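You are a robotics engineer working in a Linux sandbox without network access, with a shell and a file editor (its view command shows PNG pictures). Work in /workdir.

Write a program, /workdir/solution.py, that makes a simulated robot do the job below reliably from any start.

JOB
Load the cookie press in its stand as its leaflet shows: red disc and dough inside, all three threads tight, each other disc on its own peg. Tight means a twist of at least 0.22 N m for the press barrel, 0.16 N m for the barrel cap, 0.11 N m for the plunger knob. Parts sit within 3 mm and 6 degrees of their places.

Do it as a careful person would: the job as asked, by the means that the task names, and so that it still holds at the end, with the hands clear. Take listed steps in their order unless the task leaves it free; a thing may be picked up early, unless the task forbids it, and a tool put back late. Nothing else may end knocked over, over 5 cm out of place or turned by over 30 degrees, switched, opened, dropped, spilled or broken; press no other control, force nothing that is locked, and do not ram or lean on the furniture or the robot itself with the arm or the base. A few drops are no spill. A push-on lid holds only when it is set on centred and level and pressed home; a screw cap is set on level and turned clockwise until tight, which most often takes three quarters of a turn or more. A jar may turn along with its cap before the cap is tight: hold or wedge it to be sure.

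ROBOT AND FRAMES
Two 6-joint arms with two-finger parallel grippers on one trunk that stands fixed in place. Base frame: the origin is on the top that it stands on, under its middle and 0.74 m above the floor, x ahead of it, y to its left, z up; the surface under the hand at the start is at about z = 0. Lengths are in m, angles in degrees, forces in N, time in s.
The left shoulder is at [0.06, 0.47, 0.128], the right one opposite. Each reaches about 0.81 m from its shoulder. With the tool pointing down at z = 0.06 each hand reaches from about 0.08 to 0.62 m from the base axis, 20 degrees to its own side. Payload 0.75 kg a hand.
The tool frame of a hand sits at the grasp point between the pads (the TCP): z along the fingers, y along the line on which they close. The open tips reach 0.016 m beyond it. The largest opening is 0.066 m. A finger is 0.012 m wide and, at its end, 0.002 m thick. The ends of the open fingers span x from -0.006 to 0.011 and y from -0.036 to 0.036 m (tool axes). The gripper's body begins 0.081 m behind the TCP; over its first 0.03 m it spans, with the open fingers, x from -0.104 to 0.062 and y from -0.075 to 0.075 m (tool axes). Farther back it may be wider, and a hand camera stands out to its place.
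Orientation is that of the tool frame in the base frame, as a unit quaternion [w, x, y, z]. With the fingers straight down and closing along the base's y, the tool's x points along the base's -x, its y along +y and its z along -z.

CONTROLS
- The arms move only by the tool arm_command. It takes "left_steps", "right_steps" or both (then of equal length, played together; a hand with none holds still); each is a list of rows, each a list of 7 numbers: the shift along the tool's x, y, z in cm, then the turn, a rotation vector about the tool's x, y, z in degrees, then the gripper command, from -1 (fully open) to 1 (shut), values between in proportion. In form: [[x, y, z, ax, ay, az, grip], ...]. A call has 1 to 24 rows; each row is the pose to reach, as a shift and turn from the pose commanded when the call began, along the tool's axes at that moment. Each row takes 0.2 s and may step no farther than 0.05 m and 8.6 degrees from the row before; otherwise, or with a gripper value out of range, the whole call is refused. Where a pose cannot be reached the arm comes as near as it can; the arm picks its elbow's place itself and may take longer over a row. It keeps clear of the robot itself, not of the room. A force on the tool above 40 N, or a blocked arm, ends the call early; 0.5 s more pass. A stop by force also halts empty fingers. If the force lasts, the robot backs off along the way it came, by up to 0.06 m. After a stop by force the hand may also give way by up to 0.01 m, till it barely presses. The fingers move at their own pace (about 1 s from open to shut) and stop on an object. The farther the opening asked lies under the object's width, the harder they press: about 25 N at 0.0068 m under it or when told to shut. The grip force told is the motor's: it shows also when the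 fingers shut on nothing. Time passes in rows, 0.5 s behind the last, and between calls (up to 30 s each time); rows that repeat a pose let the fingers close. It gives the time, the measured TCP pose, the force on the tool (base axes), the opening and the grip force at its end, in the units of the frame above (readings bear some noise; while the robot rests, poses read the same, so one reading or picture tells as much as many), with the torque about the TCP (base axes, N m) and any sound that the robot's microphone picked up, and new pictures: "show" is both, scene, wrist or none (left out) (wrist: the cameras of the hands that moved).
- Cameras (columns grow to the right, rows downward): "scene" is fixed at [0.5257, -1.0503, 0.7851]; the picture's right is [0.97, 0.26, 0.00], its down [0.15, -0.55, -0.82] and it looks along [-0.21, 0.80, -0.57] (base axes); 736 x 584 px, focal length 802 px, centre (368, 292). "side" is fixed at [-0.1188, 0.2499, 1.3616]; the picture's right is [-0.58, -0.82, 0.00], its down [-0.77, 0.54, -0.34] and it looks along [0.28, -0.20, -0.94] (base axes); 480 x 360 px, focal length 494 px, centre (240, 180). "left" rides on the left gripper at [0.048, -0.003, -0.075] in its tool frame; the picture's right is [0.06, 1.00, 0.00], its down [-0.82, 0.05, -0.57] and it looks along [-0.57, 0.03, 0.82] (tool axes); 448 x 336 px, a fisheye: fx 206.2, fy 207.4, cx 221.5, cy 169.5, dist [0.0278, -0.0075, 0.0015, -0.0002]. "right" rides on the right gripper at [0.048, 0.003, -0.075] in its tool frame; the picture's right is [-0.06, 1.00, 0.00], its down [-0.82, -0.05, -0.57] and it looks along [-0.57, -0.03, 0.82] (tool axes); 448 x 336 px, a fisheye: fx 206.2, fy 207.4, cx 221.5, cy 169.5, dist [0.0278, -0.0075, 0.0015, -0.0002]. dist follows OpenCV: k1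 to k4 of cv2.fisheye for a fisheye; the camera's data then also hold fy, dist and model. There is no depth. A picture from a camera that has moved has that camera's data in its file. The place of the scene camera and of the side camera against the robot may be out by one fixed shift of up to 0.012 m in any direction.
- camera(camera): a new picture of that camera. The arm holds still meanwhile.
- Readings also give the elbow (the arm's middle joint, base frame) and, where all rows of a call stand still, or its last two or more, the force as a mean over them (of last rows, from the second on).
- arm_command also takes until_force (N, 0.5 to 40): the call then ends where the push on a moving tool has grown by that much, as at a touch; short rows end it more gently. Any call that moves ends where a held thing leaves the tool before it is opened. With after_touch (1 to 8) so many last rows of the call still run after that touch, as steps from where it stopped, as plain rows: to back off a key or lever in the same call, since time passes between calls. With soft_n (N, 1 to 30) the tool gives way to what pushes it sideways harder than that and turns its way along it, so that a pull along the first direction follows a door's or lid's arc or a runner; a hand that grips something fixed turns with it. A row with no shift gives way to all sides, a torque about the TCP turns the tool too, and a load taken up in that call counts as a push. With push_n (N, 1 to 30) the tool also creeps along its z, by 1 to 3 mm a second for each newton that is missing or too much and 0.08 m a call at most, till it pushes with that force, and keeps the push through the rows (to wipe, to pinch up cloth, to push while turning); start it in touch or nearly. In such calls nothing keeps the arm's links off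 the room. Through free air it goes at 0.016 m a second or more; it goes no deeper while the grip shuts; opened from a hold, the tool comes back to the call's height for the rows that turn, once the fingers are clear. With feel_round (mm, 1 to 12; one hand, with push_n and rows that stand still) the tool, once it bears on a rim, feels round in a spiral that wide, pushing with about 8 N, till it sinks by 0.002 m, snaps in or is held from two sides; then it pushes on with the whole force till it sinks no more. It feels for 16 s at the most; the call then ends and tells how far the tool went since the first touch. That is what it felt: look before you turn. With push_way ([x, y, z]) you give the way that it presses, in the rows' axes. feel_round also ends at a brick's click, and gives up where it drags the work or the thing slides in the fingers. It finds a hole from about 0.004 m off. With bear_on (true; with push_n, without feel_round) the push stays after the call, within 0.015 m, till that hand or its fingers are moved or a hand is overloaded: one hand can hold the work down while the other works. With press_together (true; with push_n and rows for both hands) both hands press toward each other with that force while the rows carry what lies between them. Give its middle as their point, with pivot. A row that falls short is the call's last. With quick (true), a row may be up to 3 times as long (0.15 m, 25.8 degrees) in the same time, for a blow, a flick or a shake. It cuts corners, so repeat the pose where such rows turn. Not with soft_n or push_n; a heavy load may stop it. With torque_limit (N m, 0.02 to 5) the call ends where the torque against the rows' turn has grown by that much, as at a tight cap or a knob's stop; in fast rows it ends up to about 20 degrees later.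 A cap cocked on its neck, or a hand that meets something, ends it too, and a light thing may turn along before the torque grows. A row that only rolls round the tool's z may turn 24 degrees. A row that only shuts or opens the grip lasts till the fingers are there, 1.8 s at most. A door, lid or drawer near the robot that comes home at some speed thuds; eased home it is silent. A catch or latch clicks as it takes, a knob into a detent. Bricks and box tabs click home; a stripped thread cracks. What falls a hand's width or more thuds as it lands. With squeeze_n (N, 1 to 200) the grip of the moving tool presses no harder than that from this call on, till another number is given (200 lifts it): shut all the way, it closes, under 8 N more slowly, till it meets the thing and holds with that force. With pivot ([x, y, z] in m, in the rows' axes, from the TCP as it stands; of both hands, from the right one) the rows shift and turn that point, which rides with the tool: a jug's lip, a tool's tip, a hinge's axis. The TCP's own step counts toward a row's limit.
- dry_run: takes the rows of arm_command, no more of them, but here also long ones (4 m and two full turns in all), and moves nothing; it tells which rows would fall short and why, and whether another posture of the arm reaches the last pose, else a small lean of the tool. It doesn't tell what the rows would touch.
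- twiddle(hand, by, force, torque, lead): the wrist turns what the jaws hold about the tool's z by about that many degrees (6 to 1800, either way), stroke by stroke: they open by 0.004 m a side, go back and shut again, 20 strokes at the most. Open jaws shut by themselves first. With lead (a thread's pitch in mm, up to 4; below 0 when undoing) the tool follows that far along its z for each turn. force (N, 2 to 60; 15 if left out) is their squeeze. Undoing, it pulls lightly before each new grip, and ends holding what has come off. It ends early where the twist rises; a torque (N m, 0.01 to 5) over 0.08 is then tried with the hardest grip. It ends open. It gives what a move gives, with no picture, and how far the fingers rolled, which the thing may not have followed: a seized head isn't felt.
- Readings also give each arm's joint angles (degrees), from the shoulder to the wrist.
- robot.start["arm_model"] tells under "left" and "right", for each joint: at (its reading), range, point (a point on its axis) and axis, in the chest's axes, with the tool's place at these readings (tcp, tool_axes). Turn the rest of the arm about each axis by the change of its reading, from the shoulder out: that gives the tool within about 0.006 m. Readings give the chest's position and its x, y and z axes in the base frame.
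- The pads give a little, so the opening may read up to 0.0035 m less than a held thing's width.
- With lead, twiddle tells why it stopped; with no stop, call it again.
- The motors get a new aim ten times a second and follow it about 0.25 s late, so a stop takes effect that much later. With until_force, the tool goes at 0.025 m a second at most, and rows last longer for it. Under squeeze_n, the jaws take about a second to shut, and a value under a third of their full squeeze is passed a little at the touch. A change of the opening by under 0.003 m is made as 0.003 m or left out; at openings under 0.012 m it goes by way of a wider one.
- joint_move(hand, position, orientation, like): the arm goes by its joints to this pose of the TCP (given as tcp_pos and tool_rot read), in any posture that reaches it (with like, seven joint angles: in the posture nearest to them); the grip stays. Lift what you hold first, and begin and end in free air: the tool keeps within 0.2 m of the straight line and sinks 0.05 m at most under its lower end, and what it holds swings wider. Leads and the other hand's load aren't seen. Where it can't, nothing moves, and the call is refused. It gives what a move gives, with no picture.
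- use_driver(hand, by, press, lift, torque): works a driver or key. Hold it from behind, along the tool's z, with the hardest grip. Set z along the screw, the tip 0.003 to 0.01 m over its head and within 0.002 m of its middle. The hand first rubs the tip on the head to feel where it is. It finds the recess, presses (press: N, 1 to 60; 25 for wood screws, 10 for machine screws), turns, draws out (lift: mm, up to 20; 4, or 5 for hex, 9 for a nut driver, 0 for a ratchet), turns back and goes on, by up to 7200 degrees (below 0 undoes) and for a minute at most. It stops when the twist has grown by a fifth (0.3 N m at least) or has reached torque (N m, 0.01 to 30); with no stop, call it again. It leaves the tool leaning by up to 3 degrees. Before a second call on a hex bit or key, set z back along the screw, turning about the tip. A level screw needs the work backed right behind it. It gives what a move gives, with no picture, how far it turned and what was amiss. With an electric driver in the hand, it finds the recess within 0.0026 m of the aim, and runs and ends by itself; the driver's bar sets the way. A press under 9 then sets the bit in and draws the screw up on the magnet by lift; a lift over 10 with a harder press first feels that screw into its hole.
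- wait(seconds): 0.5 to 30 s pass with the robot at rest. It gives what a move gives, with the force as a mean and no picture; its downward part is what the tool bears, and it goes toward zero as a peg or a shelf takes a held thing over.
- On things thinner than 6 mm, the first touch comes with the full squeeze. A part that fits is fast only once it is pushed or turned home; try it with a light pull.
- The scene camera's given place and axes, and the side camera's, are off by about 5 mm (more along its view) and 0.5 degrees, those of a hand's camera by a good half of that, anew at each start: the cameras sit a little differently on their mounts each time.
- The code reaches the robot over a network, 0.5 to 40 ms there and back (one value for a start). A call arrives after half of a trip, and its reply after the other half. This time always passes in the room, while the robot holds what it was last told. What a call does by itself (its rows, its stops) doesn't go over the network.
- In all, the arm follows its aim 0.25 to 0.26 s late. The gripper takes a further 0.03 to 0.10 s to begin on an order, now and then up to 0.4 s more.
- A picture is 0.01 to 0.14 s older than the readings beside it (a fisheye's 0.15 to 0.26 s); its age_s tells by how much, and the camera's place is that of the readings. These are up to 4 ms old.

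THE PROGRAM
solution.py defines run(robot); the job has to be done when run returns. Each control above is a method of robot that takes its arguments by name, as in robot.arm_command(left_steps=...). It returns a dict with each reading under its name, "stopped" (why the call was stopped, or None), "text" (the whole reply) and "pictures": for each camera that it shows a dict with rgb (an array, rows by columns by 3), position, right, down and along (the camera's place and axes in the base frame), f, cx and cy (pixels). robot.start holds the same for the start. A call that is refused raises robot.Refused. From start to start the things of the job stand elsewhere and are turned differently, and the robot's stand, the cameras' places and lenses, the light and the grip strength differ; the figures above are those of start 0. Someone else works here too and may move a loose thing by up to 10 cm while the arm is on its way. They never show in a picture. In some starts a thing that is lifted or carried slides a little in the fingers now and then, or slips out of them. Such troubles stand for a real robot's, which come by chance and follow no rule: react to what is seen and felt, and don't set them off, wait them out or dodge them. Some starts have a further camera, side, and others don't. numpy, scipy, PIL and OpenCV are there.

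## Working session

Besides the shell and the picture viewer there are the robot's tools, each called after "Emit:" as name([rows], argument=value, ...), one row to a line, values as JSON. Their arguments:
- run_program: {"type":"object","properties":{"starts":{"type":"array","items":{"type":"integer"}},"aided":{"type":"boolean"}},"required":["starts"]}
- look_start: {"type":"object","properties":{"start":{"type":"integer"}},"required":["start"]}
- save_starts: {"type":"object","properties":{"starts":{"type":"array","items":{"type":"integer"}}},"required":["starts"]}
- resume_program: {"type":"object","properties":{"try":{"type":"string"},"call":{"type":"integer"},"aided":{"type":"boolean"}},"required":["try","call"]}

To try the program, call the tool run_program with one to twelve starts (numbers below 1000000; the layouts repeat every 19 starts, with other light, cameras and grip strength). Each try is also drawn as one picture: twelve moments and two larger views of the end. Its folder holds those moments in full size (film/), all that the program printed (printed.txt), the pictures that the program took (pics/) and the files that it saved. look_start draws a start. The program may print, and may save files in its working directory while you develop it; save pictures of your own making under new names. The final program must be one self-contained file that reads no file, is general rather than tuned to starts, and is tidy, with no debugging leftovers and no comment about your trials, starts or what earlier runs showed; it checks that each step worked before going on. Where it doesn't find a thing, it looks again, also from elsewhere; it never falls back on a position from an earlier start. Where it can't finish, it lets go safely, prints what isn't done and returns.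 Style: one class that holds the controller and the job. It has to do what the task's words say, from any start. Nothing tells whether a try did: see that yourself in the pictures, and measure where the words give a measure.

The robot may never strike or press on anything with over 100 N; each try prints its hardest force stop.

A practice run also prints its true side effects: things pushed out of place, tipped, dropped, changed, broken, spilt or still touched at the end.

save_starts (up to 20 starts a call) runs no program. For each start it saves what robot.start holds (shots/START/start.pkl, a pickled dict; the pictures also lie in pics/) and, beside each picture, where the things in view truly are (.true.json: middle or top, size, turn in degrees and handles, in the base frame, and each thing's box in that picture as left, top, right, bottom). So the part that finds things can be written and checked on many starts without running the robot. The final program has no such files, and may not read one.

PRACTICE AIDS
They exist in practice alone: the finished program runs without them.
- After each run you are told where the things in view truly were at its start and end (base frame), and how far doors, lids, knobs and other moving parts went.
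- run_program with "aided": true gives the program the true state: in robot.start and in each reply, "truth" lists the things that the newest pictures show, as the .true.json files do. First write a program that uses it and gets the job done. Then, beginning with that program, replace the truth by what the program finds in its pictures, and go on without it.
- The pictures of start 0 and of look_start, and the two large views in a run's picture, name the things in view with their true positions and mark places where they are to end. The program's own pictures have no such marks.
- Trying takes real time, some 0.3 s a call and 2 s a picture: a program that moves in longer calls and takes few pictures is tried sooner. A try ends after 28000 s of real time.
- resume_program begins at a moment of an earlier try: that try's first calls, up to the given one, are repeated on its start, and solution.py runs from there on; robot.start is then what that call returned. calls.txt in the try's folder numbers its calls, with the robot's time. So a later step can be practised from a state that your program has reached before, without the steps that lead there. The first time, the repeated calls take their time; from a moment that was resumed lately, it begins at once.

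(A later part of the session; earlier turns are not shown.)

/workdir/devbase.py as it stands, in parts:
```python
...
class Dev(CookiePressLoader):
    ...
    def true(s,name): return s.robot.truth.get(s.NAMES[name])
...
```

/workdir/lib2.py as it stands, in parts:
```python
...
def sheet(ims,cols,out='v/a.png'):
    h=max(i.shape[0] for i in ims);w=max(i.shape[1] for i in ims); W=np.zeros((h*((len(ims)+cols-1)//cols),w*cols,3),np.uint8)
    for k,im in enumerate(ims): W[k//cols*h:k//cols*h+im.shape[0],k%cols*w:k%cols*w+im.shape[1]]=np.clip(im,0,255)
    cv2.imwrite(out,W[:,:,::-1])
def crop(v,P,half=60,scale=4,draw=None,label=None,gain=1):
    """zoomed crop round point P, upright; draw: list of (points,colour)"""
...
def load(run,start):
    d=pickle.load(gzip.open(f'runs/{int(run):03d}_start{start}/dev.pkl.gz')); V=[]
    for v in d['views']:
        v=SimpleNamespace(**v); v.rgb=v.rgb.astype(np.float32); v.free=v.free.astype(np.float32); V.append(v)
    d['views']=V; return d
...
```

```bash
cd /workdir && cat src/e_hands.py src/e_hands2.py
```

```text
    # ------------------------------------------------------------ choosing grasps

    def stance(self, arm, frame, grasp, rise, ignore, gap=OPENING, spins=None):
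        """The best tool pose for holding a part at `frame`, with a free way up by `rise`, and its cost."""
        best = SimpleNamespace(cost=np.inf)
        for spin in np.arange(0, 360, 15) * DEG if spins is None else spins:
            tool = frame @ on_table(0, 0, spin) @ inverse(grasp)
            path = [self.solve(arm, shifted(tool, z * UP)) for z in (0, rise / 2, rise)]
            if abs(tool[2, 1]) > 0.2 or any(q is None for q in path):
                continue
            q = np.array(path)
            cost = (0.8 * np.abs(q[:, 3]).max() + 0.25 * np.abs(q[:, 5]).max()
                    + 6 * max(25 * DEG - np.abs(q[:, 4]).min(), 0) + 2 * max(30 * DEG - q[:, 2].min(), 0))
            if cost < best.cost and np.ptp(q, axis=0).max() < 50 * DEG:
                room = self.clearance(arm, path, ignore, gap, landing=True).min()
                cost += 150 * max(0.015 - room, 0) if room > 0.001 else np.inf
                if cost < best.cost:
                    best = SimpleNamespace(cost=cost, tool=tool, spin=spin, q=path[0], room=room)
        return best

    def home(self, name, z):
        """A part's upright pose over its place, with its foot at the height `z`."""
        receiver = PARTS[name].receiver
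        if receiver == "stand":
            return self.stand @ on_table(*PEGS.get(name, (WELL_X, 0)), z=z)
        return on_table(*self.places[receiver][:2, 3], z=z + self.stand[2, 3])

    @staticmethod
    def clear_height(name):
        """The height at which a part's foot is well clear of all that it goes into or over."""
        return PARTS["knob" if name == "cap" else name].rim + 0.025

    def home_stance(self, arm, name, grasp, ignore=()):
        part = PARTS[name]
        rise = self.clear_height(name) - part.release
        beneath = [name] if name in PEGS else [name, *self.placed]
        return self.stance(arm, self.home(name, part.release), grasp, rise, [*beneath, *ignore], part.opening)

    def choose_grasp(self, name, frame, homeward=True):
        """The arm and grasp that best take a part from `frame` and, if `homeward`, bring it to its place."""
        part = PARTS[name]
        leans = {"barrel": (75, 65, -75), "knob": (30, 20, 40)}.get(name, (0, 15, 30, 45, -20, 58))
        frames = [frame, frame @ END_FOR_END] if name == "barrel" and not self.barrel_end_known else [frame]
        ignore = [name, "arm", *self.placed] if self.on_stand(frame) else [name, "arm"]
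        best = SimpleNamespace(cost=np.inf)
        for arm, (rank, lean), frame in product(self.arms, enumerate(leans), frames):
            grasp = grasp_frame(part.grip, lean * DEG)
            pick = self.stance(arm, frame, grasp, self.headroom(name, frame) + 0.035, ignore)
            cost = 0.4 * rank + pick.cost
            if cost < best.cost and homeward:
                cost += self.home_stance(arm, name, grasp, ["arm"]).cost
            if cost < best.cost:
                best = SimpleNamespace(cost=cost, arm=arm, grasp=grasp, frame=frame, tool=pick.tool)
        return best

    @staticmethod
    def on_tray(frame):
        return bool(0.002 < frame[2, 3] < 0.016)

    def on_stand(self, frame):
        return (np.abs(apply(inverse(self.stand), frame[:3, 3])[:2]) < STAND_HALF).all()

    @staticmethod
    def headroom(name, frame):
        """How far over its grasp the fingertips are clear of a part."""
        part = PARTS[name]
        return (part.radius if tilt(frame) > 45 * DEG else part.height - part.grip) + 0.012

    # ------------------------------------------------------------ taking and putting

    def close_in(self, arm, name, tool, heights, doubt=LOOSE):
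        """Come down toward a grasp, following the part by eye. Returns the tool's pose for the grasp, or None."""
        for height in heights:
            for _ in range(4):
                self.settle(arm, shifted(tool, height * UP), 0.0015)
                seen = self.sight(self.look(arm), name, doubt)
                if seen is None:
                    return None
                corrected = seen @ inverse(self.places[name]) @ tool
                moved, tool, self.places[name] = length((corrected - tool)[:3, 3]), corrected, seen
                if moved < 0.004:
                    break
        return tool

    def take(self, name):
        """Pick a part up, if possible in a grasp that can bring it to its place. Returns the arm."""
        for _ in range(5):
            plan = self.choose_grasp(name, self.places[name])
            if np.isinf(plan.cost):
                plan = self.choose_grasp(name, self.places[name], homeward=False)
            if np.isinf(plan.cost):
                raise Trouble(f"no hand can get at the {name} part")
            arm, self.places[name] = plan.arm, plan.frame
            low = self.headroom(name, plan.frame)
            self.park(self.other(arm))
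            self.set_fingers(arm, OPENING)
            self.travel(arm, self.solve(arm, shifted(plan.tool, (low + 0.035) * UP)))
            tool = self.close_in(arm, name, plan.tool, (low + 0.035, low))
            if tool is not None and self.grasp(arm, name, tool, low):
                return arm
            self.search(arm, name)
        raise Trouble(f"the {name} part could not be picked up")

    def grasp(self, arm, name, tool, low):
        """Go down round a part, shut the fingers and lift; False if they don't hold it."""
        part = PARTS[name]
        self.settle(arm, shifted(tool, low * UP))
        if self.sink(arm, tool) < 0.004:
            self.set_fingers(arm, 0, DOUGH_SQUEEZE if name == "dough" else 200)
            if abs(arm.gap - part.width + 0.001) < 0.004:
                arm.held, arm.grasp = name, inverse(self.tool(arm)) @ self.places[name]
                arm.grasp[1, 3] -= apply(arm.grasp, part.grip * UP)[1]
                self.trays += [self.places[name][:3, 3]] * self.on_tray(self.places[name])
            else:
                self.set_fingers(arm, OPENING)
        self.glide(arm, shifted(tool, (low + 0.035) * UP), 0.01, free=False)
        return arm.held is not None

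    def release(self, arm):
        name, arm.held = arm.held, None
        self.set_fingers(arm, PARTS[name].opening)
        self.lift(arm, self.headroom(name, self.places[name]) + (0.045 if name == "cap" else 0.015))

    def free_spots(self, name):
        """Points of the table with room for a part, the nearest to the well first."""
        spots = table_grid(0.03, 0, np.array([[0.1, -0.3], [0.52, 0.4]])).reshape(-1, 3)
        rooms = [length(np.maximum(np.abs(apply(inverse(self.stand), spots)[:, :2]) - STAND_HALF, 0)),
                 -apply(inverse(self.leaflet), spots)[:, 0], length(spots) - 0.06]
        rooms += [length((spots - arm.shoulder)[:, :2]) - 0.12 for arm in self.arms]
        trays = self.trays + [frame[:3, 3] for frame in self.places.values() if self.on_tray(frame)]
        rooms += [length((spots - tray)[:, :2]) - 0.06 for tray in trays]
        rooms += [length((spots - middle(other, frame))[:, :2]) - self.extent(other)
                  for other, frame in self.places.items() if other != name]
        spots = spots[np.min(rooms, axis=0) > self.extent(name) + 0.025]
        return spots[np.argsort(length(spots - self.home("ring", 0)[:3, 3]))]

    @staticmethod
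    def extent(name):
        part = PARTS[name]
        return np.hypot(part.radius, part.height / 2) if name == "barrel" else part.radius

    def set_down(self, arm):
        """Put the held part on a free spot of the table from which a hand can bring it to its place."""
        name, arm.held = arm.held, None
        rest, yaws = (resting_poses(name)[0][0], np.arange(0, 360, 45) * DEG) if name == "barrel" else (pose(), (0,))
        rise, best, tool = self.headroom(name, rest) + 0.035, np.inf, None
        for rank, spot in enumerate(self.free_spots(name)[::2]):
            for yaw in yaws:
                frame = on_table(*spot[:2], yaw) @ rest
                stance = self.stance(arm, frame, arm.grasp, rise, [name, "arm"])
                if stance.cost < best and (cost := stance.cost + min(self.choose_grasp(name, frame).cost, 50)) < best:
                    best, tool = cost, stance.tool
            if best < 2 + 0.3 * rank:
                break
        arm.held = name
        if tool is None:
            raise Trouble(f"there is no room to put the {name} part down")
        self.travel(arm, self.solve(arm, shifted(tool, rise * UP)))
        self.settle(arm, shifted(tool, 0.01 * UP), 0.003)
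        self.sink(arm, shifted(tool, -0.001 * UP), 0.003)
        self.release(arm)
        self.places[name] = tool @ arm.grasp

    def lift(self, arm, rise):
        q = self.joints(arm)
        path = self.straight(arm, q, shifted(self.tool(arm), rise * UP), 0.01)
        self.follow(arm, path or [self.raised(arm, q, z) for z in np.linspace(0, rise, 6)[1:]], free=False)

    def carrying(self, arm, frame, yaw):
        """The tool's pose that has the held part upright at `frame`, with the hand's heading `yaw`."""
        tool = pose(frame[:3, 3]) @ inverse(arm.grasp)
        return about(frame[:3, 3], (yaw + np.pi / 2 - heading(tool[:3, 1])) * UP) @ tool

    def ease(self, arm, tool, depth):
        """Enter a close fit edge first: dip one edge past the rim, slide till it bears, and come upright.

        `tool` has the held part upright with its foot at the rim.
        """
        part, foot = PARTS[arm.held], apply(tool, arm.grasp[:3, 3])
        outward = -1 if arm.held == "cap" else 1
        dip = min(depth, 0.006)
        keys = np.array([(8 * DEG, -0.003, 0.004), (8 * DEG, -0.003, -0.7 * dip), (8 * DEG, 0.0015, -dip),
                         (0, 0.0015, -dip), (0, 0.0005, -depth)])
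        keys = np.vstack([keys[:1]] + [np.linspace(a, b, 5)[1:] for a, b in zip(keys, keys[1:])])
        options = []
        for way in np.cross(tool[:3, 1], UP) * [[1], [-1]]:
            poses = [shifted(about(foot + part.radius * way, angle * np.cross(UP, way)) @ tool, outward * slide * way + z * UP)
                     for angle, slide, z in keys]
            path = [self.solve(arm, each, self.joints(arm), bend=0.5 * LEAST_BEND) for each in poses]
            if all(q is not None for q in path):
                room = self.clearance(arm, path[8:9], [arm.held, *self.placed], landing=True)[0]
                options.append((min(room, 0.02) + 0.01 * path[0][2], poses[0], path))
        if not options:
            return self.glide(arm, shifted(tool, -depth * UP), 0.002, free=False)
        _, first, path = max(options, key=lambda option: option[0])
        self.settle(arm, first, 0.001, point=arm.grasp[:3, 3])
        return self.follow(arm, path[1:], free=False)

    def enter(self, arm, yaw, offset, rim, floor, eased):
        """Lower the held part from over `rim` toward `floor`. Returns the height at which its foot then shows."""
        name = arm.held
        self.settle(arm, self.carrying(arm, self.home(name, rim + 0.012), yaw), 0.004)
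        self.sight_held(arm)
        if self.stand_has_moved(arm):
            return np.inf
        if name == "knob":
            self.sight_rod(arm)
        tool = shifted(self.carrying(arm, self.home(name, rim), yaw), offset)
        if eased:
            self.ease(arm, tool, rim - floor)
        else:
            self.settle(arm, shifted(tool, 0.005 * UP), point=arm.grasp[:3, 3])
        self.sink(arm, shifted(tool, (floor - rim) * UP), 0.002)
        self.sight_held(arm)
        return self.places[name][2, 3] - self.stand[2, 3]

    def barrel_has_caught(self, arm):
        """Only one end of the barrel is caught by the ring's thread; the other hand's camera sees how deep it is."""
        watcher = self.other(arm)
        view = self.view_stand(watcher, np.array([WELL_X, 0, 0.06]), (30, 15, 45, 0))
        self.park(watcher)
        if length(self.sight_placed(view, "ring") - self.places["barrel"][:2, 3]) > 0.008:
            raise Trouble("the barrel is not in the ring")
        seats = PARTS["barrel"].seat, THREADS["barrel"].seat
        fits = [fit([view], part_shape("barrel"), self.home("barrel", z), (4e-4, 4e-4, 0.004, 0.03, 0.03, 1e-4), (2.5, 2.5)) for z in seats]
        return max(fits, key=lambda each: each.support).pose[2, 3] - self.stand[2, 3] > np.mean(seats)

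    def knob_has_caught(self, arm):
        """Raised and moved from side to side, a knob that has caught its thread takes the rod along."""
        tool, rod = self.tool(arm), []
        for aside in (0, 0.004, -0.004, 0):
            self.glide(arm, shifted(tool, 0.016 * UP + aside * tool[:3, 1]), 0.004, free=False)
            if aside:
                self.look(arm)
                rod.append(self.sight_rod(arm))
        caught = length(rod[0] - rod[1]) > 0.0012
        if caught:
            self.places["plunger"][:3, 3] = np.mean(rod, axis=0)
            self.sink(arm, tool, 0.004)
        return caught

    def insert(self, arm):
        """Bring the held part to its place and let it go."""
        name, yaw = arm.held, None
        part = PARTS[name]
        floor = THREADS[name].seat - 0.003 if name == "barrel" else max(part.release - 0.001, part.rim - 0.012)
        step = 0.0012 if name == "knob" else 0.0015
        for ahead, aside in ((0, 0), (0, 0), (1, 0), (-1, 0), (0, 1), (0, -1), (2, 0), (-2, 0), (1, 1), (-1, -1), (1, -1), (-1, 1)):
            if yaw is None:
                self.sight_held(arm)
                yaw = self.aim_at_home(arm)
                above = self.carrying(arm, self.home(name, self.clear_height(name)), yaw)
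                self.travel(arm, self.solve(arm, above, bend=0.5 * LEAST_BEND))
            offset = turn_z(yaw) @ (ahead, aside, 0) * step
            foot = self.enter(arm, yaw, offset, ROD_ENTRY, ROD_ENTRY - 0.016, False) if name == "cap" else 0
            if foot < ROD_ENTRY - 0.012:
                foot = self.enter(arm, yaw, offset, part.rim, floor, name in ("ring", "barrel", "plunger", "cap"))
            if foot < max(part.release, floor) + 0.0035 and (name != "knob" or self.knob_has_caught(arm)):
                break
            self.lift(arm, self.clear_height(name) - self.places[name][2, 3])
            if np.isinf(foot) or name != "knob":
                yaw = None
        else:
            raise Trouble(f"the {name} part does not go into its place")
        if name == "barrel" and not self.barrel_has_caught(arm):
            self.lift(arm, 0.04)
            arm.grasp, self.barrel_end_known = arm.grasp @ END_FOR_END, True
            raise Trouble("the barrel's thread did not catch, so its other end goes down")
        self.sink(arm, shifted(self.tool(arm), min(self.home(name, part.release)[2, 3] - self.places[name][2, 3], 0) * UP))
        self.release(arm)

    def aim_at_home(self, arm):
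        """Measure what is to receive the held part, and return the heading that the hand is to have there."""
        name = arm.held
        part = PARTS[name]
        stance = self.home_stance(arm, name, arm.grasp)
        if not np.isinf(stance.cost):
            point = np.array([*PEGS.get(name, (WELL_X, 0)), min(part.rim, 0.12)])
            view = self.view_stand(arm, point, (0, 15, 30, 45), heading(stance.tool[:3, 1]) - np.pi / 2)
            if name == "knob":
                self.places["plunger"][:2, 3] = self.sight_placed(view, "cap")
                self.sight_rod(arm)
            elif part.receiver != "stand":
                self.sight_placed(view, part.receiver)
            stance = self.home_stance(arm, name, arm.grasp)
        if np.isinf(stance.cost):
            raise Trouble(f"the {arm.name} hand cannot bring the {name} part to its place")
        return heading(stance.tool[:3, 1]) - np.pi / 2
```

```bash
cd /workdir && cat src/f_screw.py src/g_job.py; echo ------; cat x2.py e5.py devbase.py
```

```text
    # ------------------------------------------------------------ screwing

    def sweeps(self, arm, name):
        """For a hand that turns a part: each lean with its postures in clockwise order, None where there is none."""
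        frame = pose(self.places[name][:3, 3])
        for lean in np.array([0, 12, 22, 35]) * DEG:
            grasp = grasp_frame(THREADS[name].grip, lean, TURNING_PAD)
            spins = self.bearing(arm, frame[:3, 3]) + np.arange(160, -161, -10) * DEG
            tools = [frame @ on_table(0, 0, spin) @ inverse(grasp) for spin in spins]
            postures = [self.solve(arm, tool) if self.solve(arm, shifted(tool, 0.035 * UP)) is not None else None for tool in tools]
            postures = [q if q is not None and abs(q[4]) > 20 * DEG
                        and self.clearance(arm, [q], ["arm", *self.placed], OPENING)[0] > 0.01 else None for q in postures]
            yield lean, postures

    def holds(self, arm, name):
        """The ways in which a hand can come in from the side and hold a thread's base."""
        thread = THREADS[name]
        frame = on_table(*self.places[name][:2, 3])
        for lean, aside in product(thread.leans, np.arange(-75, 76, 15) * DEG):
            yaw = self.bearing(arm, frame[:3, 3]) + aside
            tool = frame @ on_table(0, 0, yaw + np.pi * (lean < 0)) @ inverse(grasp_frame(thread.height, lean * DEG))
            back = turn_z(yaw) @ (-0.06, 0, 0.01)
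            path = [self.solve(arm, shifted(tool, share * back)) for share in (0, 0.5, 1)]
            if all(q is not None for q in path) and np.ptp(path, axis=0).max() < 45 * DEG:
                room = self.clearance(arm, path, ["arm", thread.base, "red", "dough"], PARTS[thread.base].opening, True).min()
                cost = 0.5 * abs(path[0][3]) + 6 * max(20 * DEG - abs(path[0][4]), 0) + 150 * max(0.012 - room, 0)
                if room > 0.001:
                    yield SimpleNamespace(arm=arm, tool=tool, back=back, q=path[0], cost=cost)

    def choose_screwing(self, name):
        """The holding hand's way in, and the turning hand's first posture and stroke beside it."""
        best = SimpleNamespace(cost=np.inf)
        for arm in self.arms:
            holds = list(self.holds(self.other(arm), name))
            for lean, postures in self.sweeps(arm, name):
                spheres = [None if q is None else self.spheres(arm, q, OPENING) for q in postures]
                for hold in holds:
                    others = self.spheres(hold.arm, hold.q, PARTS[THREADS[name].base].opening)
                    first = None
                    for k, own in enumerate(spheres):
                        if own is None or (length(own[:, None, :3] - others[:, :3]) - own[:, 3:] - others[:, 3]).min() < 0.01:
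                            first = None
                        elif first is None or np.abs(postures[k] - postures[k - 1]).max() > 25 * DEG:
                            first = k
                        elif k - first > 4 and (cost := hold.cost + 4 * lean + 25 / (k - first)) < best.cost:
                            best = SimpleNamespace(cost=cost, arm=arm, hold=hold, q=postures[first], stroke=(k - first) * 10 * DEG)
        if np.isinf(best.cost):
            raise Trouble(f"the hands cannot get at the {name} part together")
        return best

    def stroke(self, arm, holder, name, tool, angle, push):
        """Grip a part and turn it clockwise. Returns how far it went and whether the twist ended that."""
        thread = THREADS[name]
        pitch = (PARTS[name].seat - thread.seat) / thread.turns
        if self.sink(arm, tool) > 0.004:
            raise Trouble(f"the fingers do not get round the {name} part")
        unloaded = self.reply[arm.name + "_wrist_force"][2]
        self.set_fingers(arm, 0)
        before = self.tool(arm)
        for pressed in np.arange(1, 11) * 0.002:
            self.press(arm, 0.002)
            if not push or self.reply[arm.name + "_wrist_force"][2] - unloaded > push:
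                break
        self.set_fingers(holder, 0)
        for hand, part in ((arm, name), (holder, thread.base)):
            if abs(hand.gap - PARTS[part].width + 0.001) > 0.004:
                raise Trouble(f"the {hand.name} hand does not hold the {part} part")
        axis, path = apply(before, (0, 0, TURNING_PAD[2])), [self.joints(arm)]
        for turned in np.linspace(0, angle, 2 + int(angle / (7 * DEG)))[1:]:
            goal = shifted(about(axis, -turned * UP) @ before, -(pressed + pitch * turned / (2 * np.pi)) * UP)
            q = self.solve(arm, goal, path[-1], bend=0.5 * LEAST_BEND)
            if q is None or np.abs(q - path[-1]).max() > 25 * DEG:
                break
            path.append(q)
        ended = self.follow(arm, path[1:], free=False, torque_limit=thread.torque)
        turned = (heading(before[:3, 1]) - heading(self.tool(arm)[:3, 1]) + 10 * DEG) % (2 * np.pi) - 10 * DEG
        self.set_fingers(holder, PARTS[thread.base].opening)
        self.set_fingers(arm, OPENING)
        return turned, bool(ended) and "torque" in ended

    def screw(self, name):
        """Bring one hand in to hold a thread's base while the other turns the part tight."""
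        thread, mark = THREADS[name], "barrel" if name == "barrel" else "cap"
        plan = self.choose_screwing(name)
        arm, holder = plan.arm, plan.hold.arm
        self.park(arm)
        self.set_fingers(arm, OPENING)
        self.set_fingers(holder, PARTS[thread.base].opening)
        planned = self.places[name][:3, 3].copy()
        view = self.view_stand(holder, np.array([WELL_X, 0, thread.height]), (30, 15, 45, 0))
        shift = np.r_[self.sight_placed(view, mark) - planned[:2], 0]
        if length(shift) > 0.008:
            raise Trouble(f"the {mark} part has moved")
        hold = shifted(plan.hold.tool, shift)
        self.travel(holder, self.solve(holder, shifted(hold, plan.hold.back)))
        try:
            for share in (0.7, 0):
                self.settle(holder, shifted(hold, share * plan.hold.back), back=0.2 * plan.hold.back)
            self.turn_tight(arm, holder, name, mark, plan.q, inverse(self.forward(arm, plan.q)) @ pose(planned), plan.stroke)
        finally:
            self.set_fingers(holder, PARTS[thread.base].opening)
            self.set_fingers(arm, OPENING)
            self.lift(arm, 0.03)
            self.glide(holder, shifted(hold, plan.hold.back), 0.01, free=False)
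        self.places[name] = self.home(name, thread.seat)
        self.tight.append(name)

    def turn_tight(self, arm, holder, name, mark, q, grasp, angle):
        """Turn a part stroke by stroke till its twist ends two in a row, the second one at once."""
        thread, part = THREADS[name], PARTS[name]
        low = part.height - thread.grip + 0.012
        self.travel(arm, self.solve(arm, shifted(pose(self.places[name][:3, 3]) @ inverse(grasp), (low + 0.012) * UP), q))
        turns, stops = 0.0, 0
        while turns < thread.turns + 4:
            axis = self.sight_placed(self.without(self.look(arm), [name] if name != mark else []), mark)
            self.places[name] = on_table(*axis, z=self.stand[2, 3] + np.interp(turns, (0, thread.turns), (part.seat, thread.seat)))
            tool = self.places[name] @ inverse(grasp)
            self.settle(arm, shifted(tool, low * UP), 0.0007 if name == "cap" else 0.0012)
            beyond = turns + angle / (2 * np.pi) - thread.turns + 0.5
            push = min(9 + 3 * max(beyond, 0), 18) if name == "knob" and (beyond > 0 or stops) else 0
            turned, stopped = self.stroke(arm, holder, name, tool, angle, push)
            turns += max(turned, 20 * DEG) / (2 * np.pi)
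            stops = 0 if not stopped else stops + 1 if turned < 35 * DEG else 1
            if stops == 2:
                return self.lift(arm, low)
            self.lift(arm, low + 0.012)
            self.swing(arm, self.solve(arm, shifted(tool, (low + 0.012) * UP), q))
        raise Trouble(f"the {name} part does not come tight")

    # ------------------------------------------------------------ the job

    def put(self, name):
        """Take a part, bring it to its place and see that it sits there."""
        if name in self.lost or name not in self.places:
            arm = min(self.arms, key=lambda each: length(self.tool(each)[:3, 3] - self.places.get(name, self.stand)[:3, 3]))
            last = self.places.get(name)
            if last is not None and self.on_stand(last):
                if self.is_seated(arm, name):
                    return self.placed.append(name)
                self.places[name] = last
            self.search(arm, name)
        arm = self.take(name)
        self.insert(arm)
        if not self.is_seated(arm, name):
            if np.allclose(self.places[name], self.home(name, PARTS[name].seat)):
                self.lose(name)
            raise Trouble(f"the {name} part does not sit in its place")
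        self.placed.append(name)

    def recover(self):
        """Free both hands."""
        for arm in self.arms:
            if arm.held:
                self.set_down(arm)
            self.set_fingers(arm, OPENING)

    def attempt(self, step, *arguments):
        """Do a step, and after trouble free the hands and begin it again."""
        for attempts_left in range(7, -1, -1):
            try:
                self.recover()
                return step(*arguments)
            except (Trouble, self.robot.Refused) as trouble:
                if not attempts_left:
                    raise
                print(f"Trying again: {trouble}.")

    def load_press(self):
        self.attempt(self.calibrate)
        self.attempt(self.survey)
        for name in PARTS:
            self.attempt(self.put, name)
            if name in THREADS:
                self.attempt(self.screw, name)
------

_fit=fit; FITLOG=[]
def fit(views,shape,frame,doubt,*a,**k):
    r=_fit(views,shape,frame,doubt,*a,**k); FITLOG.append(r); return r
def lastfits(n=2): return ' '.join(f'{r.share:.2f}/{r.visible:.0f}' for r in FITLOG[-n:])
class Job(Dev):
    def rel(s,name):
        t,st=s.true(name),s.true('stand')
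        if not t or not st: return None
        F=on_table(*st['centre'][:2],st['yaw']*DEG); p=apply(inverse(F),t['centre'])[:2]-PEGS.get(name,(WELL_X,0))
        return f"{name} {(p*1000).round(1)} z{t['foot_top_z'][0]*1000:.0f} t{t['tilt']} y{t['yaw']:.0f}"
    def report(s,*names):
        s.robot.camera(camera='scene'); print('  TRUTH',' | '.join(str(s.rel(n)) for n in names or s.placed))
    def err(s,name,F):
        t,st=s.true(name),s.true('stand')
        if not t or F is None: return None
        return ((middle(name,F)-t['centre'])*1000).round(1)
    def sight(s,view,name,doubt):
        r=super().sight(view,name,doubt); s.views[-1]['tag']=name; s.views[-1]['seen']=r
        print(f'   [{s.robot.n}] sight',name,lastfits(),'err',s.err(name,r),'tilt',None if r is None else round(tilt(r)/DEG,1)); return r
    def sight_held(s,arm):
        g=arm.grasp; r=super().sight_held(arm); n=arm.held; s.views[-1]['tag']='held'; s.views[-1]['seen']=s.places[n]; t=s.true(n)
        print(f'   [{s.robot.n}] held',n,lastfits(),'change',((apply(arm.grasp,PARTS[n].grip*UP)-apply(g,PARTS[n].grip*UP))*1000).round(1),round(length(arm.grasp[:3,2]-g[:3,2])/DEG,1),'err',s.err(n,s.places[n]),'foot',round(s.places[n][2,3]*1000,1),'tilt',round(tilt(s.places[n])/DEG,1),t and t['tilt'],'F',s.reply[arm.name+'_wrist_force']); return r
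    def track_stand(s,view):
        r=super().track_stand(view); st=s.true('stand')
        print(f'   [{s.robot.n}] stand',r,lastfits(1),'err',((s.stand[:3,3]-[*st['centre'][:2],0])*1000).round(1),round(wrapped(heading(s.stand[:,0])-st['yaw']*DEG)/DEG,1)); return r
    def choose_grasp(s,name,frame,homeward=True):
        p=super().choose_grasp(name,frame,homeward)
        if sys._getframe(1).f_code.co_name=='take': print(' plan',name,round(p.cost,2),*(() if np.isinf(p.cost) else (p.arm.name,'lean',round(np.arctan2(-p.grasp[0,2],-p.grasp[2,2])/DEG))))
        return p
    def choose_screwing(s,name):
        p=super().choose_screwing(name); print(' plan screw',name,round(p.cost,2),p.arm.name,'lean',round(180-tilt(s.forward(p.arm,p.q))/DEG),'stroke',round(p.stroke/DEG),'holder',(p.hold.q/DEG).round(),'lean',round(180-tilt(p.hold.tool)/DEG)); return p
    def stroke(s,arm,holder,name,tool,angle,push):
        r=super().stroke(arm,holder,name,tool,angle,push); print(f'   [{s.robot.n}] stroke',round(r[0]/DEG),r[1],'push',round(push),end=''); s.report(name,THREADS[name].base); return r
    def survey(s,*a):
        r=super().survey(*a); print(' survey missing',r,' '.join(f'{n}:{length(s.err(n,F)):.0f}' for n,F in s.places.items() if s.true(n))); return r
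    def put(c,n):
        super().put(n); c.report(); c.checkpoint(n)
    def screw(c,n):
        super().screw(n); c.report(); c.checkpoint(n+'_tight')
    def sight_rod(s,arm):
        b=s.places['plunger'][:3,3].copy(); r=super().sight_rod(arm); print(f'   [{s.robot.n}] rod',lastfits(1),((r-b)*1e3).round(1),'err',s.err('plunger',s.places['plunger'])); return r
    def stand_has_moved(s,arm):
        r=super().stand_has_moved(arm); print(f'   [{s.robot.n}] moved?',r,lastfits(1),((FITLOG[-1].pose-s.stand)[:3,3]*1e3).round(1)); return r
    def barrel_has_caught(s,arm):
        r=super().barrel_has_caught(arm); print(f'   [{s.robot.n}] caught?',r,lastfits(2),[round((f.pose[2,3]-s.stand[2,3])*1e3,1) for f in FITLOG[-2:]],s.rel('barrel')); return r
    def is_seated(s,arm,name):
        r=super().is_seated(arm,name); v=arm.view; x=''
        if name in('red','dough'): x=[round(float(np.median(a)),2) for a in (tint(v,'red',s.home('red',.031),.019),tint(v,'red',s.home('red',.042),.03),tint(v,'wood',s.home('red',.091),.01))]
        elif s.views[-1].get('seen') is not None: x=((s.views[-1]['seen']-s.home(name,PARTS[name].seat))[:3,3]*1e3).round(1)
        print(f'   [{s.robot.n}] seated?',name,r,x); return r
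    def go(c):
        if not c.arms[1].calibrated: c.attempt(c.calibrate); c.checkpoint('cal')
        if not c.places: c.attempt(c.survey); c.checkpoint('survey')
        for n in PARTS:
            if n not in c.placed: c.attempt(c.put,n)
            if n in THREADS and n not in c.tight: c.attempt(c.screw,n)
def run(robot):
    t0=time.time(); c=Job.restore(robot,'/workdir/runs/052_start0/ck_cap_tight.pkl'); c.lost=set()
    try: c.report(); c.go()
    except Exception: traceback.print_exc(file=sys.stdout,chain=False); c.checkpoint('fail')
    c.dump(); print('real',time.time()-t0)
import pickle, time, traceback, copy, sys
np.set_printoptions(suppress=True, linewidth=200, precision=2)
class Spy:
    """logs calls"""
    def __init__(s, robot):
        s._r=robot; s.start=robot.start; s.Refused=robot.Refused; s.n=0; s.log=[]; s.truth={}
        for t in robot.start.get('truth') or []: s.truth[t['name']]=t
    def __getattr__(s, name):
        f=getattr(s._r,name)
        def g(**k):
            try: o=f(**k)
            except s.Refused as e:
                print('REFUSED',name,e,{a:np.round(b,3).tolist() for a,b in k.items() if a in('position','like')}); raise
            s.n+=1
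            for t in o.get('truth') or []: s.truth[t['name']]=t
            s.log.append((s.n,name,k,{a:b for a,b in o.items() if a not in('pictures','truth')}))
            extra=[l for l in o['text'].split('\n') if not l.startswith(('t:','left_','right_','chest','taken')) and 'joints allow' not in l]
            if extra and name!='dry_run': print(f'   [{s.n} {name} t={o.get("t")}]',' | '.join(extra)[:400])
            return o
        return g
class Dev(CookiePressLoader):
    def __init__(s, robot):
        s.views=[]
        super().__init__(Spy(robot))
    def look(s, arm, *a, **k):
        v=super().look(arm,*a,**k); v.n=s.robot.n; v.held=arm.held; v.grasp=arm.grasp; v.gap=arm.gap
        d=dict(vars(v)); d['arm']=arm.name; d['rgb']=np.clip(v.rgb,0,255).astype(np.uint8); d['free']=v.free.astype(np.uint8); d['truth']=dict(s.robot.truth); d['stand']=s.stand; d['places']=dict(s.places); d['t']=s.reply['t']
        s.views.append(d)
        return v
    def dump(s):
        import gzip
        with gzip.open('dev.pkl.gz','wb',compresslevel=1) as f: pickle.dump(dict(views=s.views,log=s.robot.log,start={k:v for k,v in s.robot.start.items() if k!='pictures'},arms=s.arms),f)
    def checkpoint(s,tag):
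        d={k:v for k,v in vars(s).items() if k not in('robot','views')}
        for a in s.arms: a.view=None
        pickle.dump((d,s.robot.n,s.robot.truth),open(f'ck_{tag}.pkl','wb')); print(f'== checkpoint {tag} call {s.robot.n} t={s.reply["t"]}')
    @classmethod
    def restore(cls,robot,path):
        s=cls.__new__(cls); d,n,truth=pickle.load(open(path,'rb')); vars(s).update(d); s.robot=Spy(robot); s.robot.n=n; s.robot.truth=truth; s.views=[]
        return s
    NAMES=dict(stand='press stand',ring='nose ring',barrel='press barrel',dough='chilled dough log',plunger='press plunger',cap='barrel cap',knob='plunger knob',leaflet='press leaflet',red='red disc',blue='blue disc',green='green disc',yellow='yellow disc',saucer='white saucer',drainer='ribbed drainer')
    def true(s,name): return s.robot.truth.get(s.NAMES[name])
    def true_frame(s,name):
        t=s.true(name)
        if t is None: return None
        R=turn_z(t['yaw']*DEG)@turn_y(t['tilt']*DEG) if t['tilt']>45 else turn_z(t['yaw']*DEG)
        return pose(np.array(t['centre'])-R[:,2]*PARTS[name].height/2,R)
    def cheat(s):
        for n in PARTS:
            f=s.true_frame(n)
            if f is not None: s.places[n]=f
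        t=s.true('leaflet')
        if t: s.leaflet=on_table(t['centre'][0],t['centre'][1],(t['yaw']+90)*DEG)@on_table(-0.0965,0)
    def tell(s,*names,cam='scene'):
        s.robot.camera(camera=cam)
        for n in names:
            t=s.true(n); print('   truth',n,{k:v for k,v in t.items() if k not in('name','box','size')})
    def say(s,arm,tag=''):
        r=s.reply; T=s.tool(arm)
        print(f'{tag} [{s.robot.n}] t={r["t"]} tcp {(T[:3,3]*1000).round(1)} z-axis {(T[:2,2]/DEG).round(1)} F {r[arm.name+"_wrist_force"]} M {r[arm.name+"_wrist_torque"]} gap {arm.gap*1000:.1f} gf {r[arm.name+"_gripper_force"]} stop {r["stopped"]}')
```

```bash
cd /workdir && ls runs/053_start0 | head -30 && grep -n "stroke\|Trying\|checkpoint\|plan" runs/053_start0/printed.txt | cut -c1-170 | head -70; cat ed.py
```

```text
calls.txt
ck_blue.pkl
ck_green.pkl
ck_knob.pkl
ck_knob_tight.pkl
ck_yellow.pkl
dev.pkl.gz
film
film.png
pics
printed.txt
solution.py
2: plan knob 0.61 left lean 20
19:== checkpoint knob call 658 t=829.4
20: plan screw knob 1.58 right lean 0 stroke 320 holder [-69.  22. 113.   0. -40.   0.] lean 85
24:   [688] stroke 320 False push 0  TRUTH knob [-0.9  1. ] z176 t0 y-63 | plunger [-0.9  1. ] z91 t0 y43
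26:   [704] stroke 320 False push 0  TRUTH knob [0.  1.4] z175 t0 y-23 | plunger [0.  1.4] z91 t0 y43
28:   [718] stroke 320 False push 0  TRUTH knob [0.5 2.7] z173 t0 y17 | plunger [0.5 2.7] z91 t0 y42
30:   [732] stroke 320 False push 0  TRUTH knob [0.5 2.7] z172 t0 y57 | plunger [0.5 2.7] z91 t0 y41
32:   [747] stroke 320 False push 0  TRUTH knob [0.  1.4] z171 t0 y98 | plunger [0.  1.4] z91 t0 y40
34:   [762] stroke 320 False push 0  TRUTH knob [0.5 2.7] z170 t0 y138 | plunger [0.5 2.7] z91 t0 y39
36:   [785] stroke 320 False push 11  TRUTH knob [-0.4  2.3] z169 t0 y-177 | plunger [-0.4  2.3] z91 t0 y-37
39:   [807] stroke 77 True push 14  TRUTH knob [-0.9  1. ] z169 t0 y111 | plunger [-0.9  1. ] z91 t0 y-102
42:   [829] stroke 55 True push 14  TRUTH knob [-0.9  1. ] z169 t0 y62 | plunger [-0.9  1. ] z91 t0 y-152
45:   [850] stroke 58 True push 15  TRUTH knob [-1.4 -0.3] z169 t0 y5 | plunger [-1.4 -0.3] z91 t0 y151
47:   [873] stroke 320 False push 15  TRUTH knob [-0.4  0.1] z169 t0 y51 | plunger [-0.4  0.1] z91 t0 y-162
50:   [895] stroke 124 True push 18  TRUTH knob [-0.  -0.8] z169 t0 y-68 | plunger [-0.  -0.8] z91 t0 y79
53:   [917] stroke 57 True push 18  TRUTH knob [-0.  -0.8] z169 t0 y-119 | plunger [-0.  -0.8] z91 t0 y27
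56:   [940] stroke 97 True push 18  TRUTH knob [-0.  -0.8] z169 t0 y147 | plunger [-0.  -0.8] z91 t0 y-67
58:   [963] stroke 320 False push 18  TRUTH knob [-0.4  0.1] z169 t0 y-170 | plunger [-0.4  0.1] z91 t0 y-24
61:   [985] stroke 23 True push 18  TRUTH knob [-0.  -0.8] z169 t0 y167 | plunger [-0.  -0.8] z91 t0 y-46
64:   [1007] stroke 94 True push 18  TRUTH knob [-0.  -0.8] z169 t0 y76 | plunger [-0.  -0.8] z91 t0 y-137
67:   [1029] stroke 54 True push 18  TRUTH knob [-0.  -0.8] z169 t0 y24 | plunger [-0.  -0.8] z91 t0 y171
70:   [1051] stroke 117 True push 18  TRUTH knob [-0.  -0.8] z169 t0 y-85 | plunger [-0.  -0.8] z91 t0 y62
71:Trying again: the knob part does not come tight.
72: plan screw knob 2.01 right lean 0 stroke 200 holder [-69.  22. 113.   0. -40.   0.] lean 85
76:   [1088] stroke 199 False push 0  TRUTH knob [0.5 0.5] z169 t0 y74 | plunger [0.5 0.5] z91 t0 y-139
78:   [1102] stroke 199 False push 0  TRUTH knob [ 0.4 -1.7] z169 t0 y-125 | plunger [ 0.4 -1.7] z91 t0 y21
81:   [1116] stroke 150 True push 0  TRUTH knob [ 1.3 -1.3] z169 t0 y86 | plunger [ 1.3 -1.3] z91 t0 y-128
84:   [1136] stroke 30 True push 9  TRUTH knob [ 1.3 -1.3] z169 t0 y59 | plunger [ 1.3 -1.3] z91 t0 y-154
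86:== checkpoint knob_tight call 1143 t=1595.9
87: plan blue 1.53 right lean 0
99:== checkpoint blue call 1189 t=1656.3
100: plan green 1.18 right lean 0
112:== checkpoint green call 1238 t=1717.7
113: plan yellow 0.22 right lean 0
126:== checkpoint yellow call 1282 t=1769.2
def edit(p,*pairs):
    p='/workdir/'+p; s=open(p).read()
    for a,b in pairs:
        if isinstance(a,tuple):
            i=s.index(a[0]); j=s.index(a[1],i) if a[1] else len(s); s=s[:i]+b+s[j:]
        else:
            assert a in s,(p,a); s=s.replace(a,b)
    open(p,'w').write(s)
```

```bash
cd /workdir && cat lib2.py | head -50; ls shots | head -30; python3 - <<'E'
import json,glob
for s in (0,3,7):
    f=sorted(glob.glob(f'/workdir/shots/{s}/pics/*scene*.true.json'))
    if not f: continue
    d=json.load(open(f[0]))
    d=d if isinstance(d,list) else d.get('things',d)
    for t in d:
        if 'disc' in t['name'] or 'drainer' in t['name']: print(s,{k:v for k,v in t.items() if k!='box'})
E
```

```text
import gzip,pickle,sys,glob,numpy as np,cv2
from core import *
np.set_printoptions(suppress=True, linewidth=200, precision=2)
def rundir(n): return glob.glob(f'runs/{int(n):03d}_*')[0]
def loadrun(n):
    d=pickle.load(gzip.open(rundir(n)+'/dev.pkl.gz'))
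    V=[]
    for v in d['views']:
        v=SimpleNamespace(**v); v.rgb=v.rgb.astype(np.float32); v.free=v.free.astype(np.float32); V.append(v)
    d['views']=V; return d
def sheet(ims,cols,out='v/a.png'):
    h=max(i.shape[0] for i in ims);w=max(i.shape[1] for i in ims); W=np.zeros((h*((len(ims)+cols-1)//cols),w*cols,3),np.uint8)
    for k,im in enumerate(ims): W[k//cols*h:k//cols*h+im.shape[0],k%cols*w:k%cols*w+im.shape[1]]=np.clip(im,0,255)
    cv2.imwrite(out,W[:,:,::-1])
def crop(v,P,half=60,scale=4,draw=None,label=None,gain=1):
    """zoomed crop round point P, upright; draw: list of (points,colour)"""
    c=project(v,np.array(P,float)); M=np.array([[-scale,0,scale*(c[0]+half)],[0,-scale,scale*(c[1]+half)]],float)
    im=cv2.warpAffine(np.clip(v.rgb*gain,0,255).astype(np.uint8),M,(int(2*half*scale),)*2,flags=cv2.INTER_CUBIC)
    for pts,col in draw or []:
        if len(pts):
            for p in project(v,np.array(pts))@M[:,:2].T+M[:,2]: cv2.circle(im,(int(p[0]*16),int(p[1]*16)),14,col,-1,cv2.LINE_AA,4)
    if label: cv2.putText(im,str(label),(3,14),0,.5,(255,255,0),1,cv2.LINE_AA)
    return im
def load(run,start):
    d=pickle.load(gzip.open(f'runs/{int(run):03d}_start{start}/dev.pkl.gz')); V=[]
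    for v in d['views']:
        v=SimpleNamespace(**v); v.rgb=v.rgb.astype(np.float32); v.free=v.free.astype(np.float32); V.append(v)
    d['views']=V; return d
NAMES=dict(stand='press stand',ring='nose ring',barrel='press barrel',dough='chilled dough log',plunger='press plunger',cap='barrel cap',knob='plunger knob',leaflet='press leaflet',red='red disc',blue='blue disc',green='green disc',yellow='yellow disc',saucer='white saucer',drainer='ribbed drainer')
0
1
10
11
12
13
14
15
16
17
18
2
3
4
5
6
7
8
9
0 {'name': 'blue disc', 'centre': [0.234, -0.242, 0.016], 'size': [0.052, 0.052, 0.006], 'yaw': -112.0, 'tilt': 0, 'foot_top_z': [0.013, 0.019]}
0 {'name': 'red disc', 'centre': [0.302, -0.269, 0.016], 'size': [0.052, 0.052, 0.006], 'yaw': -112.0, 'tilt': 0, 'foot_top_z': [0.013, 0.019]}
0 {'name': 'green disc', 'centre': [0.371, -0.297, 0.016], 'size': [0.052, 0.052, 0.006], 'yaw': -112.0, 'tilt': 0, 'foot_top_z': [0.013, 0.019]}
0 {'name': 'yellow disc', 'centre': [0.44, -0.324, 0.016], 'size': [0.052, 0.052, 0.006], 'yaw': -112.0, 'tilt': 0, 'foot_top_z': [0.013, 0.019]}
0 {'name': 'ribbed drainer', 'centre': [0.337, -0.283, 0.007], 'size': [0.068, 0.29, 0.013], 'yaw': -112.0, 'tilt': 0, 'foot_top_z': [0.0, 0.013]}
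3 {'name': 'blue disc', 'centre': [0.202, -0.26, 0.016], 'size': [0.052, 0.052, 0.006], 'yaw': -97.0, 'tilt': 0, 'foot_top_z': [0.013, 0.019]}
3 {'name': 'red disc', 'centre': [0.276, -0.269, 0.016], 'size': [0.052, 0.052, 0.006], 'yaw': -97.0, 'tilt': 0, 'foot_top_z': [0.013, 0.019]}
3 {'name': 'green disc', 'centre': [0.349, -0.278, 0.016], 'size': [0.052, 0.052, 0.006], 'yaw': -97.0, 'tilt': 0, 'foot_top_z': [0.013, 0.019]}
3 {'name': 'yellow disc', 'centre': [0.423, -0.287, 0.016], 'size': [0.052, 0.052, 0.006], 'yaw': -97.0, 'tilt': 0, 'foot_top_z': [0.013, 0.019]}
3 {'name': 'ribbed drainer', 'centre': [0.312, -0.274, 0.007], 'size': [0.068, 0.29, 0.013], 'yaw': -97.0, 'tilt': 0, 'foot_top_z': [0.0, 0.013]}
7 {'name': 'blue disc', 'centre': [0.236, -0.232, 0.016], 'size': [0.052, 0.052, 0.006], 'yaw': -84.0, 'tilt': 0, 'foot_top_z': [0.013, 0.019]}
7 {'name': 'red disc', 'centre': [0.31, -0.224, 0.016], 'size': [0.052, 0.052, 0.006], 'yaw': -84.0, 'tilt': 0, 'foot_top_z': [0.013, 0.019]}
7 {'name': 'green disc', 'centre': [0.384, -0.216, 0.016], 'size': [0.052, 0.052, 0.006], 'yaw': -84.0, 'tilt': 0, 'foot_top_z': [0.013, 0.019]}
7 {'name': 'yellow disc', 'centre': [0.457, -0.207, 0.016], 'size': [0.052, 0.052, 0.006], 'yaw': -84.0, 'tilt': 0, 'foot_top_z': [0.013, 0.019]}
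7 {'name': 'ribbed drainer', 'centre': [0.347, -0.22, 0.007], 'size': [0.068, 0.29, 0.013], 'yaw': -84.0, 'tilt': 0, 'foot_top_z': [0.0, 0.013]}
```

```bash
cd /workdir && python3 - <<'E'
from lib2 import *
d=load(53,0); ims=[]
for v in d['views']:
    if getattr(v,'tag','') in('blue','green','yellow') and v.held is None and len(ims)<6:
        P=v.places[v.tag][:3,3]
        if P[2]<0.02: ims.append(crop(v,P,100,2.2,label=f'{v.n} {v.tag}'))
sheet(ims,3)
E
```

```text
(no output)
```

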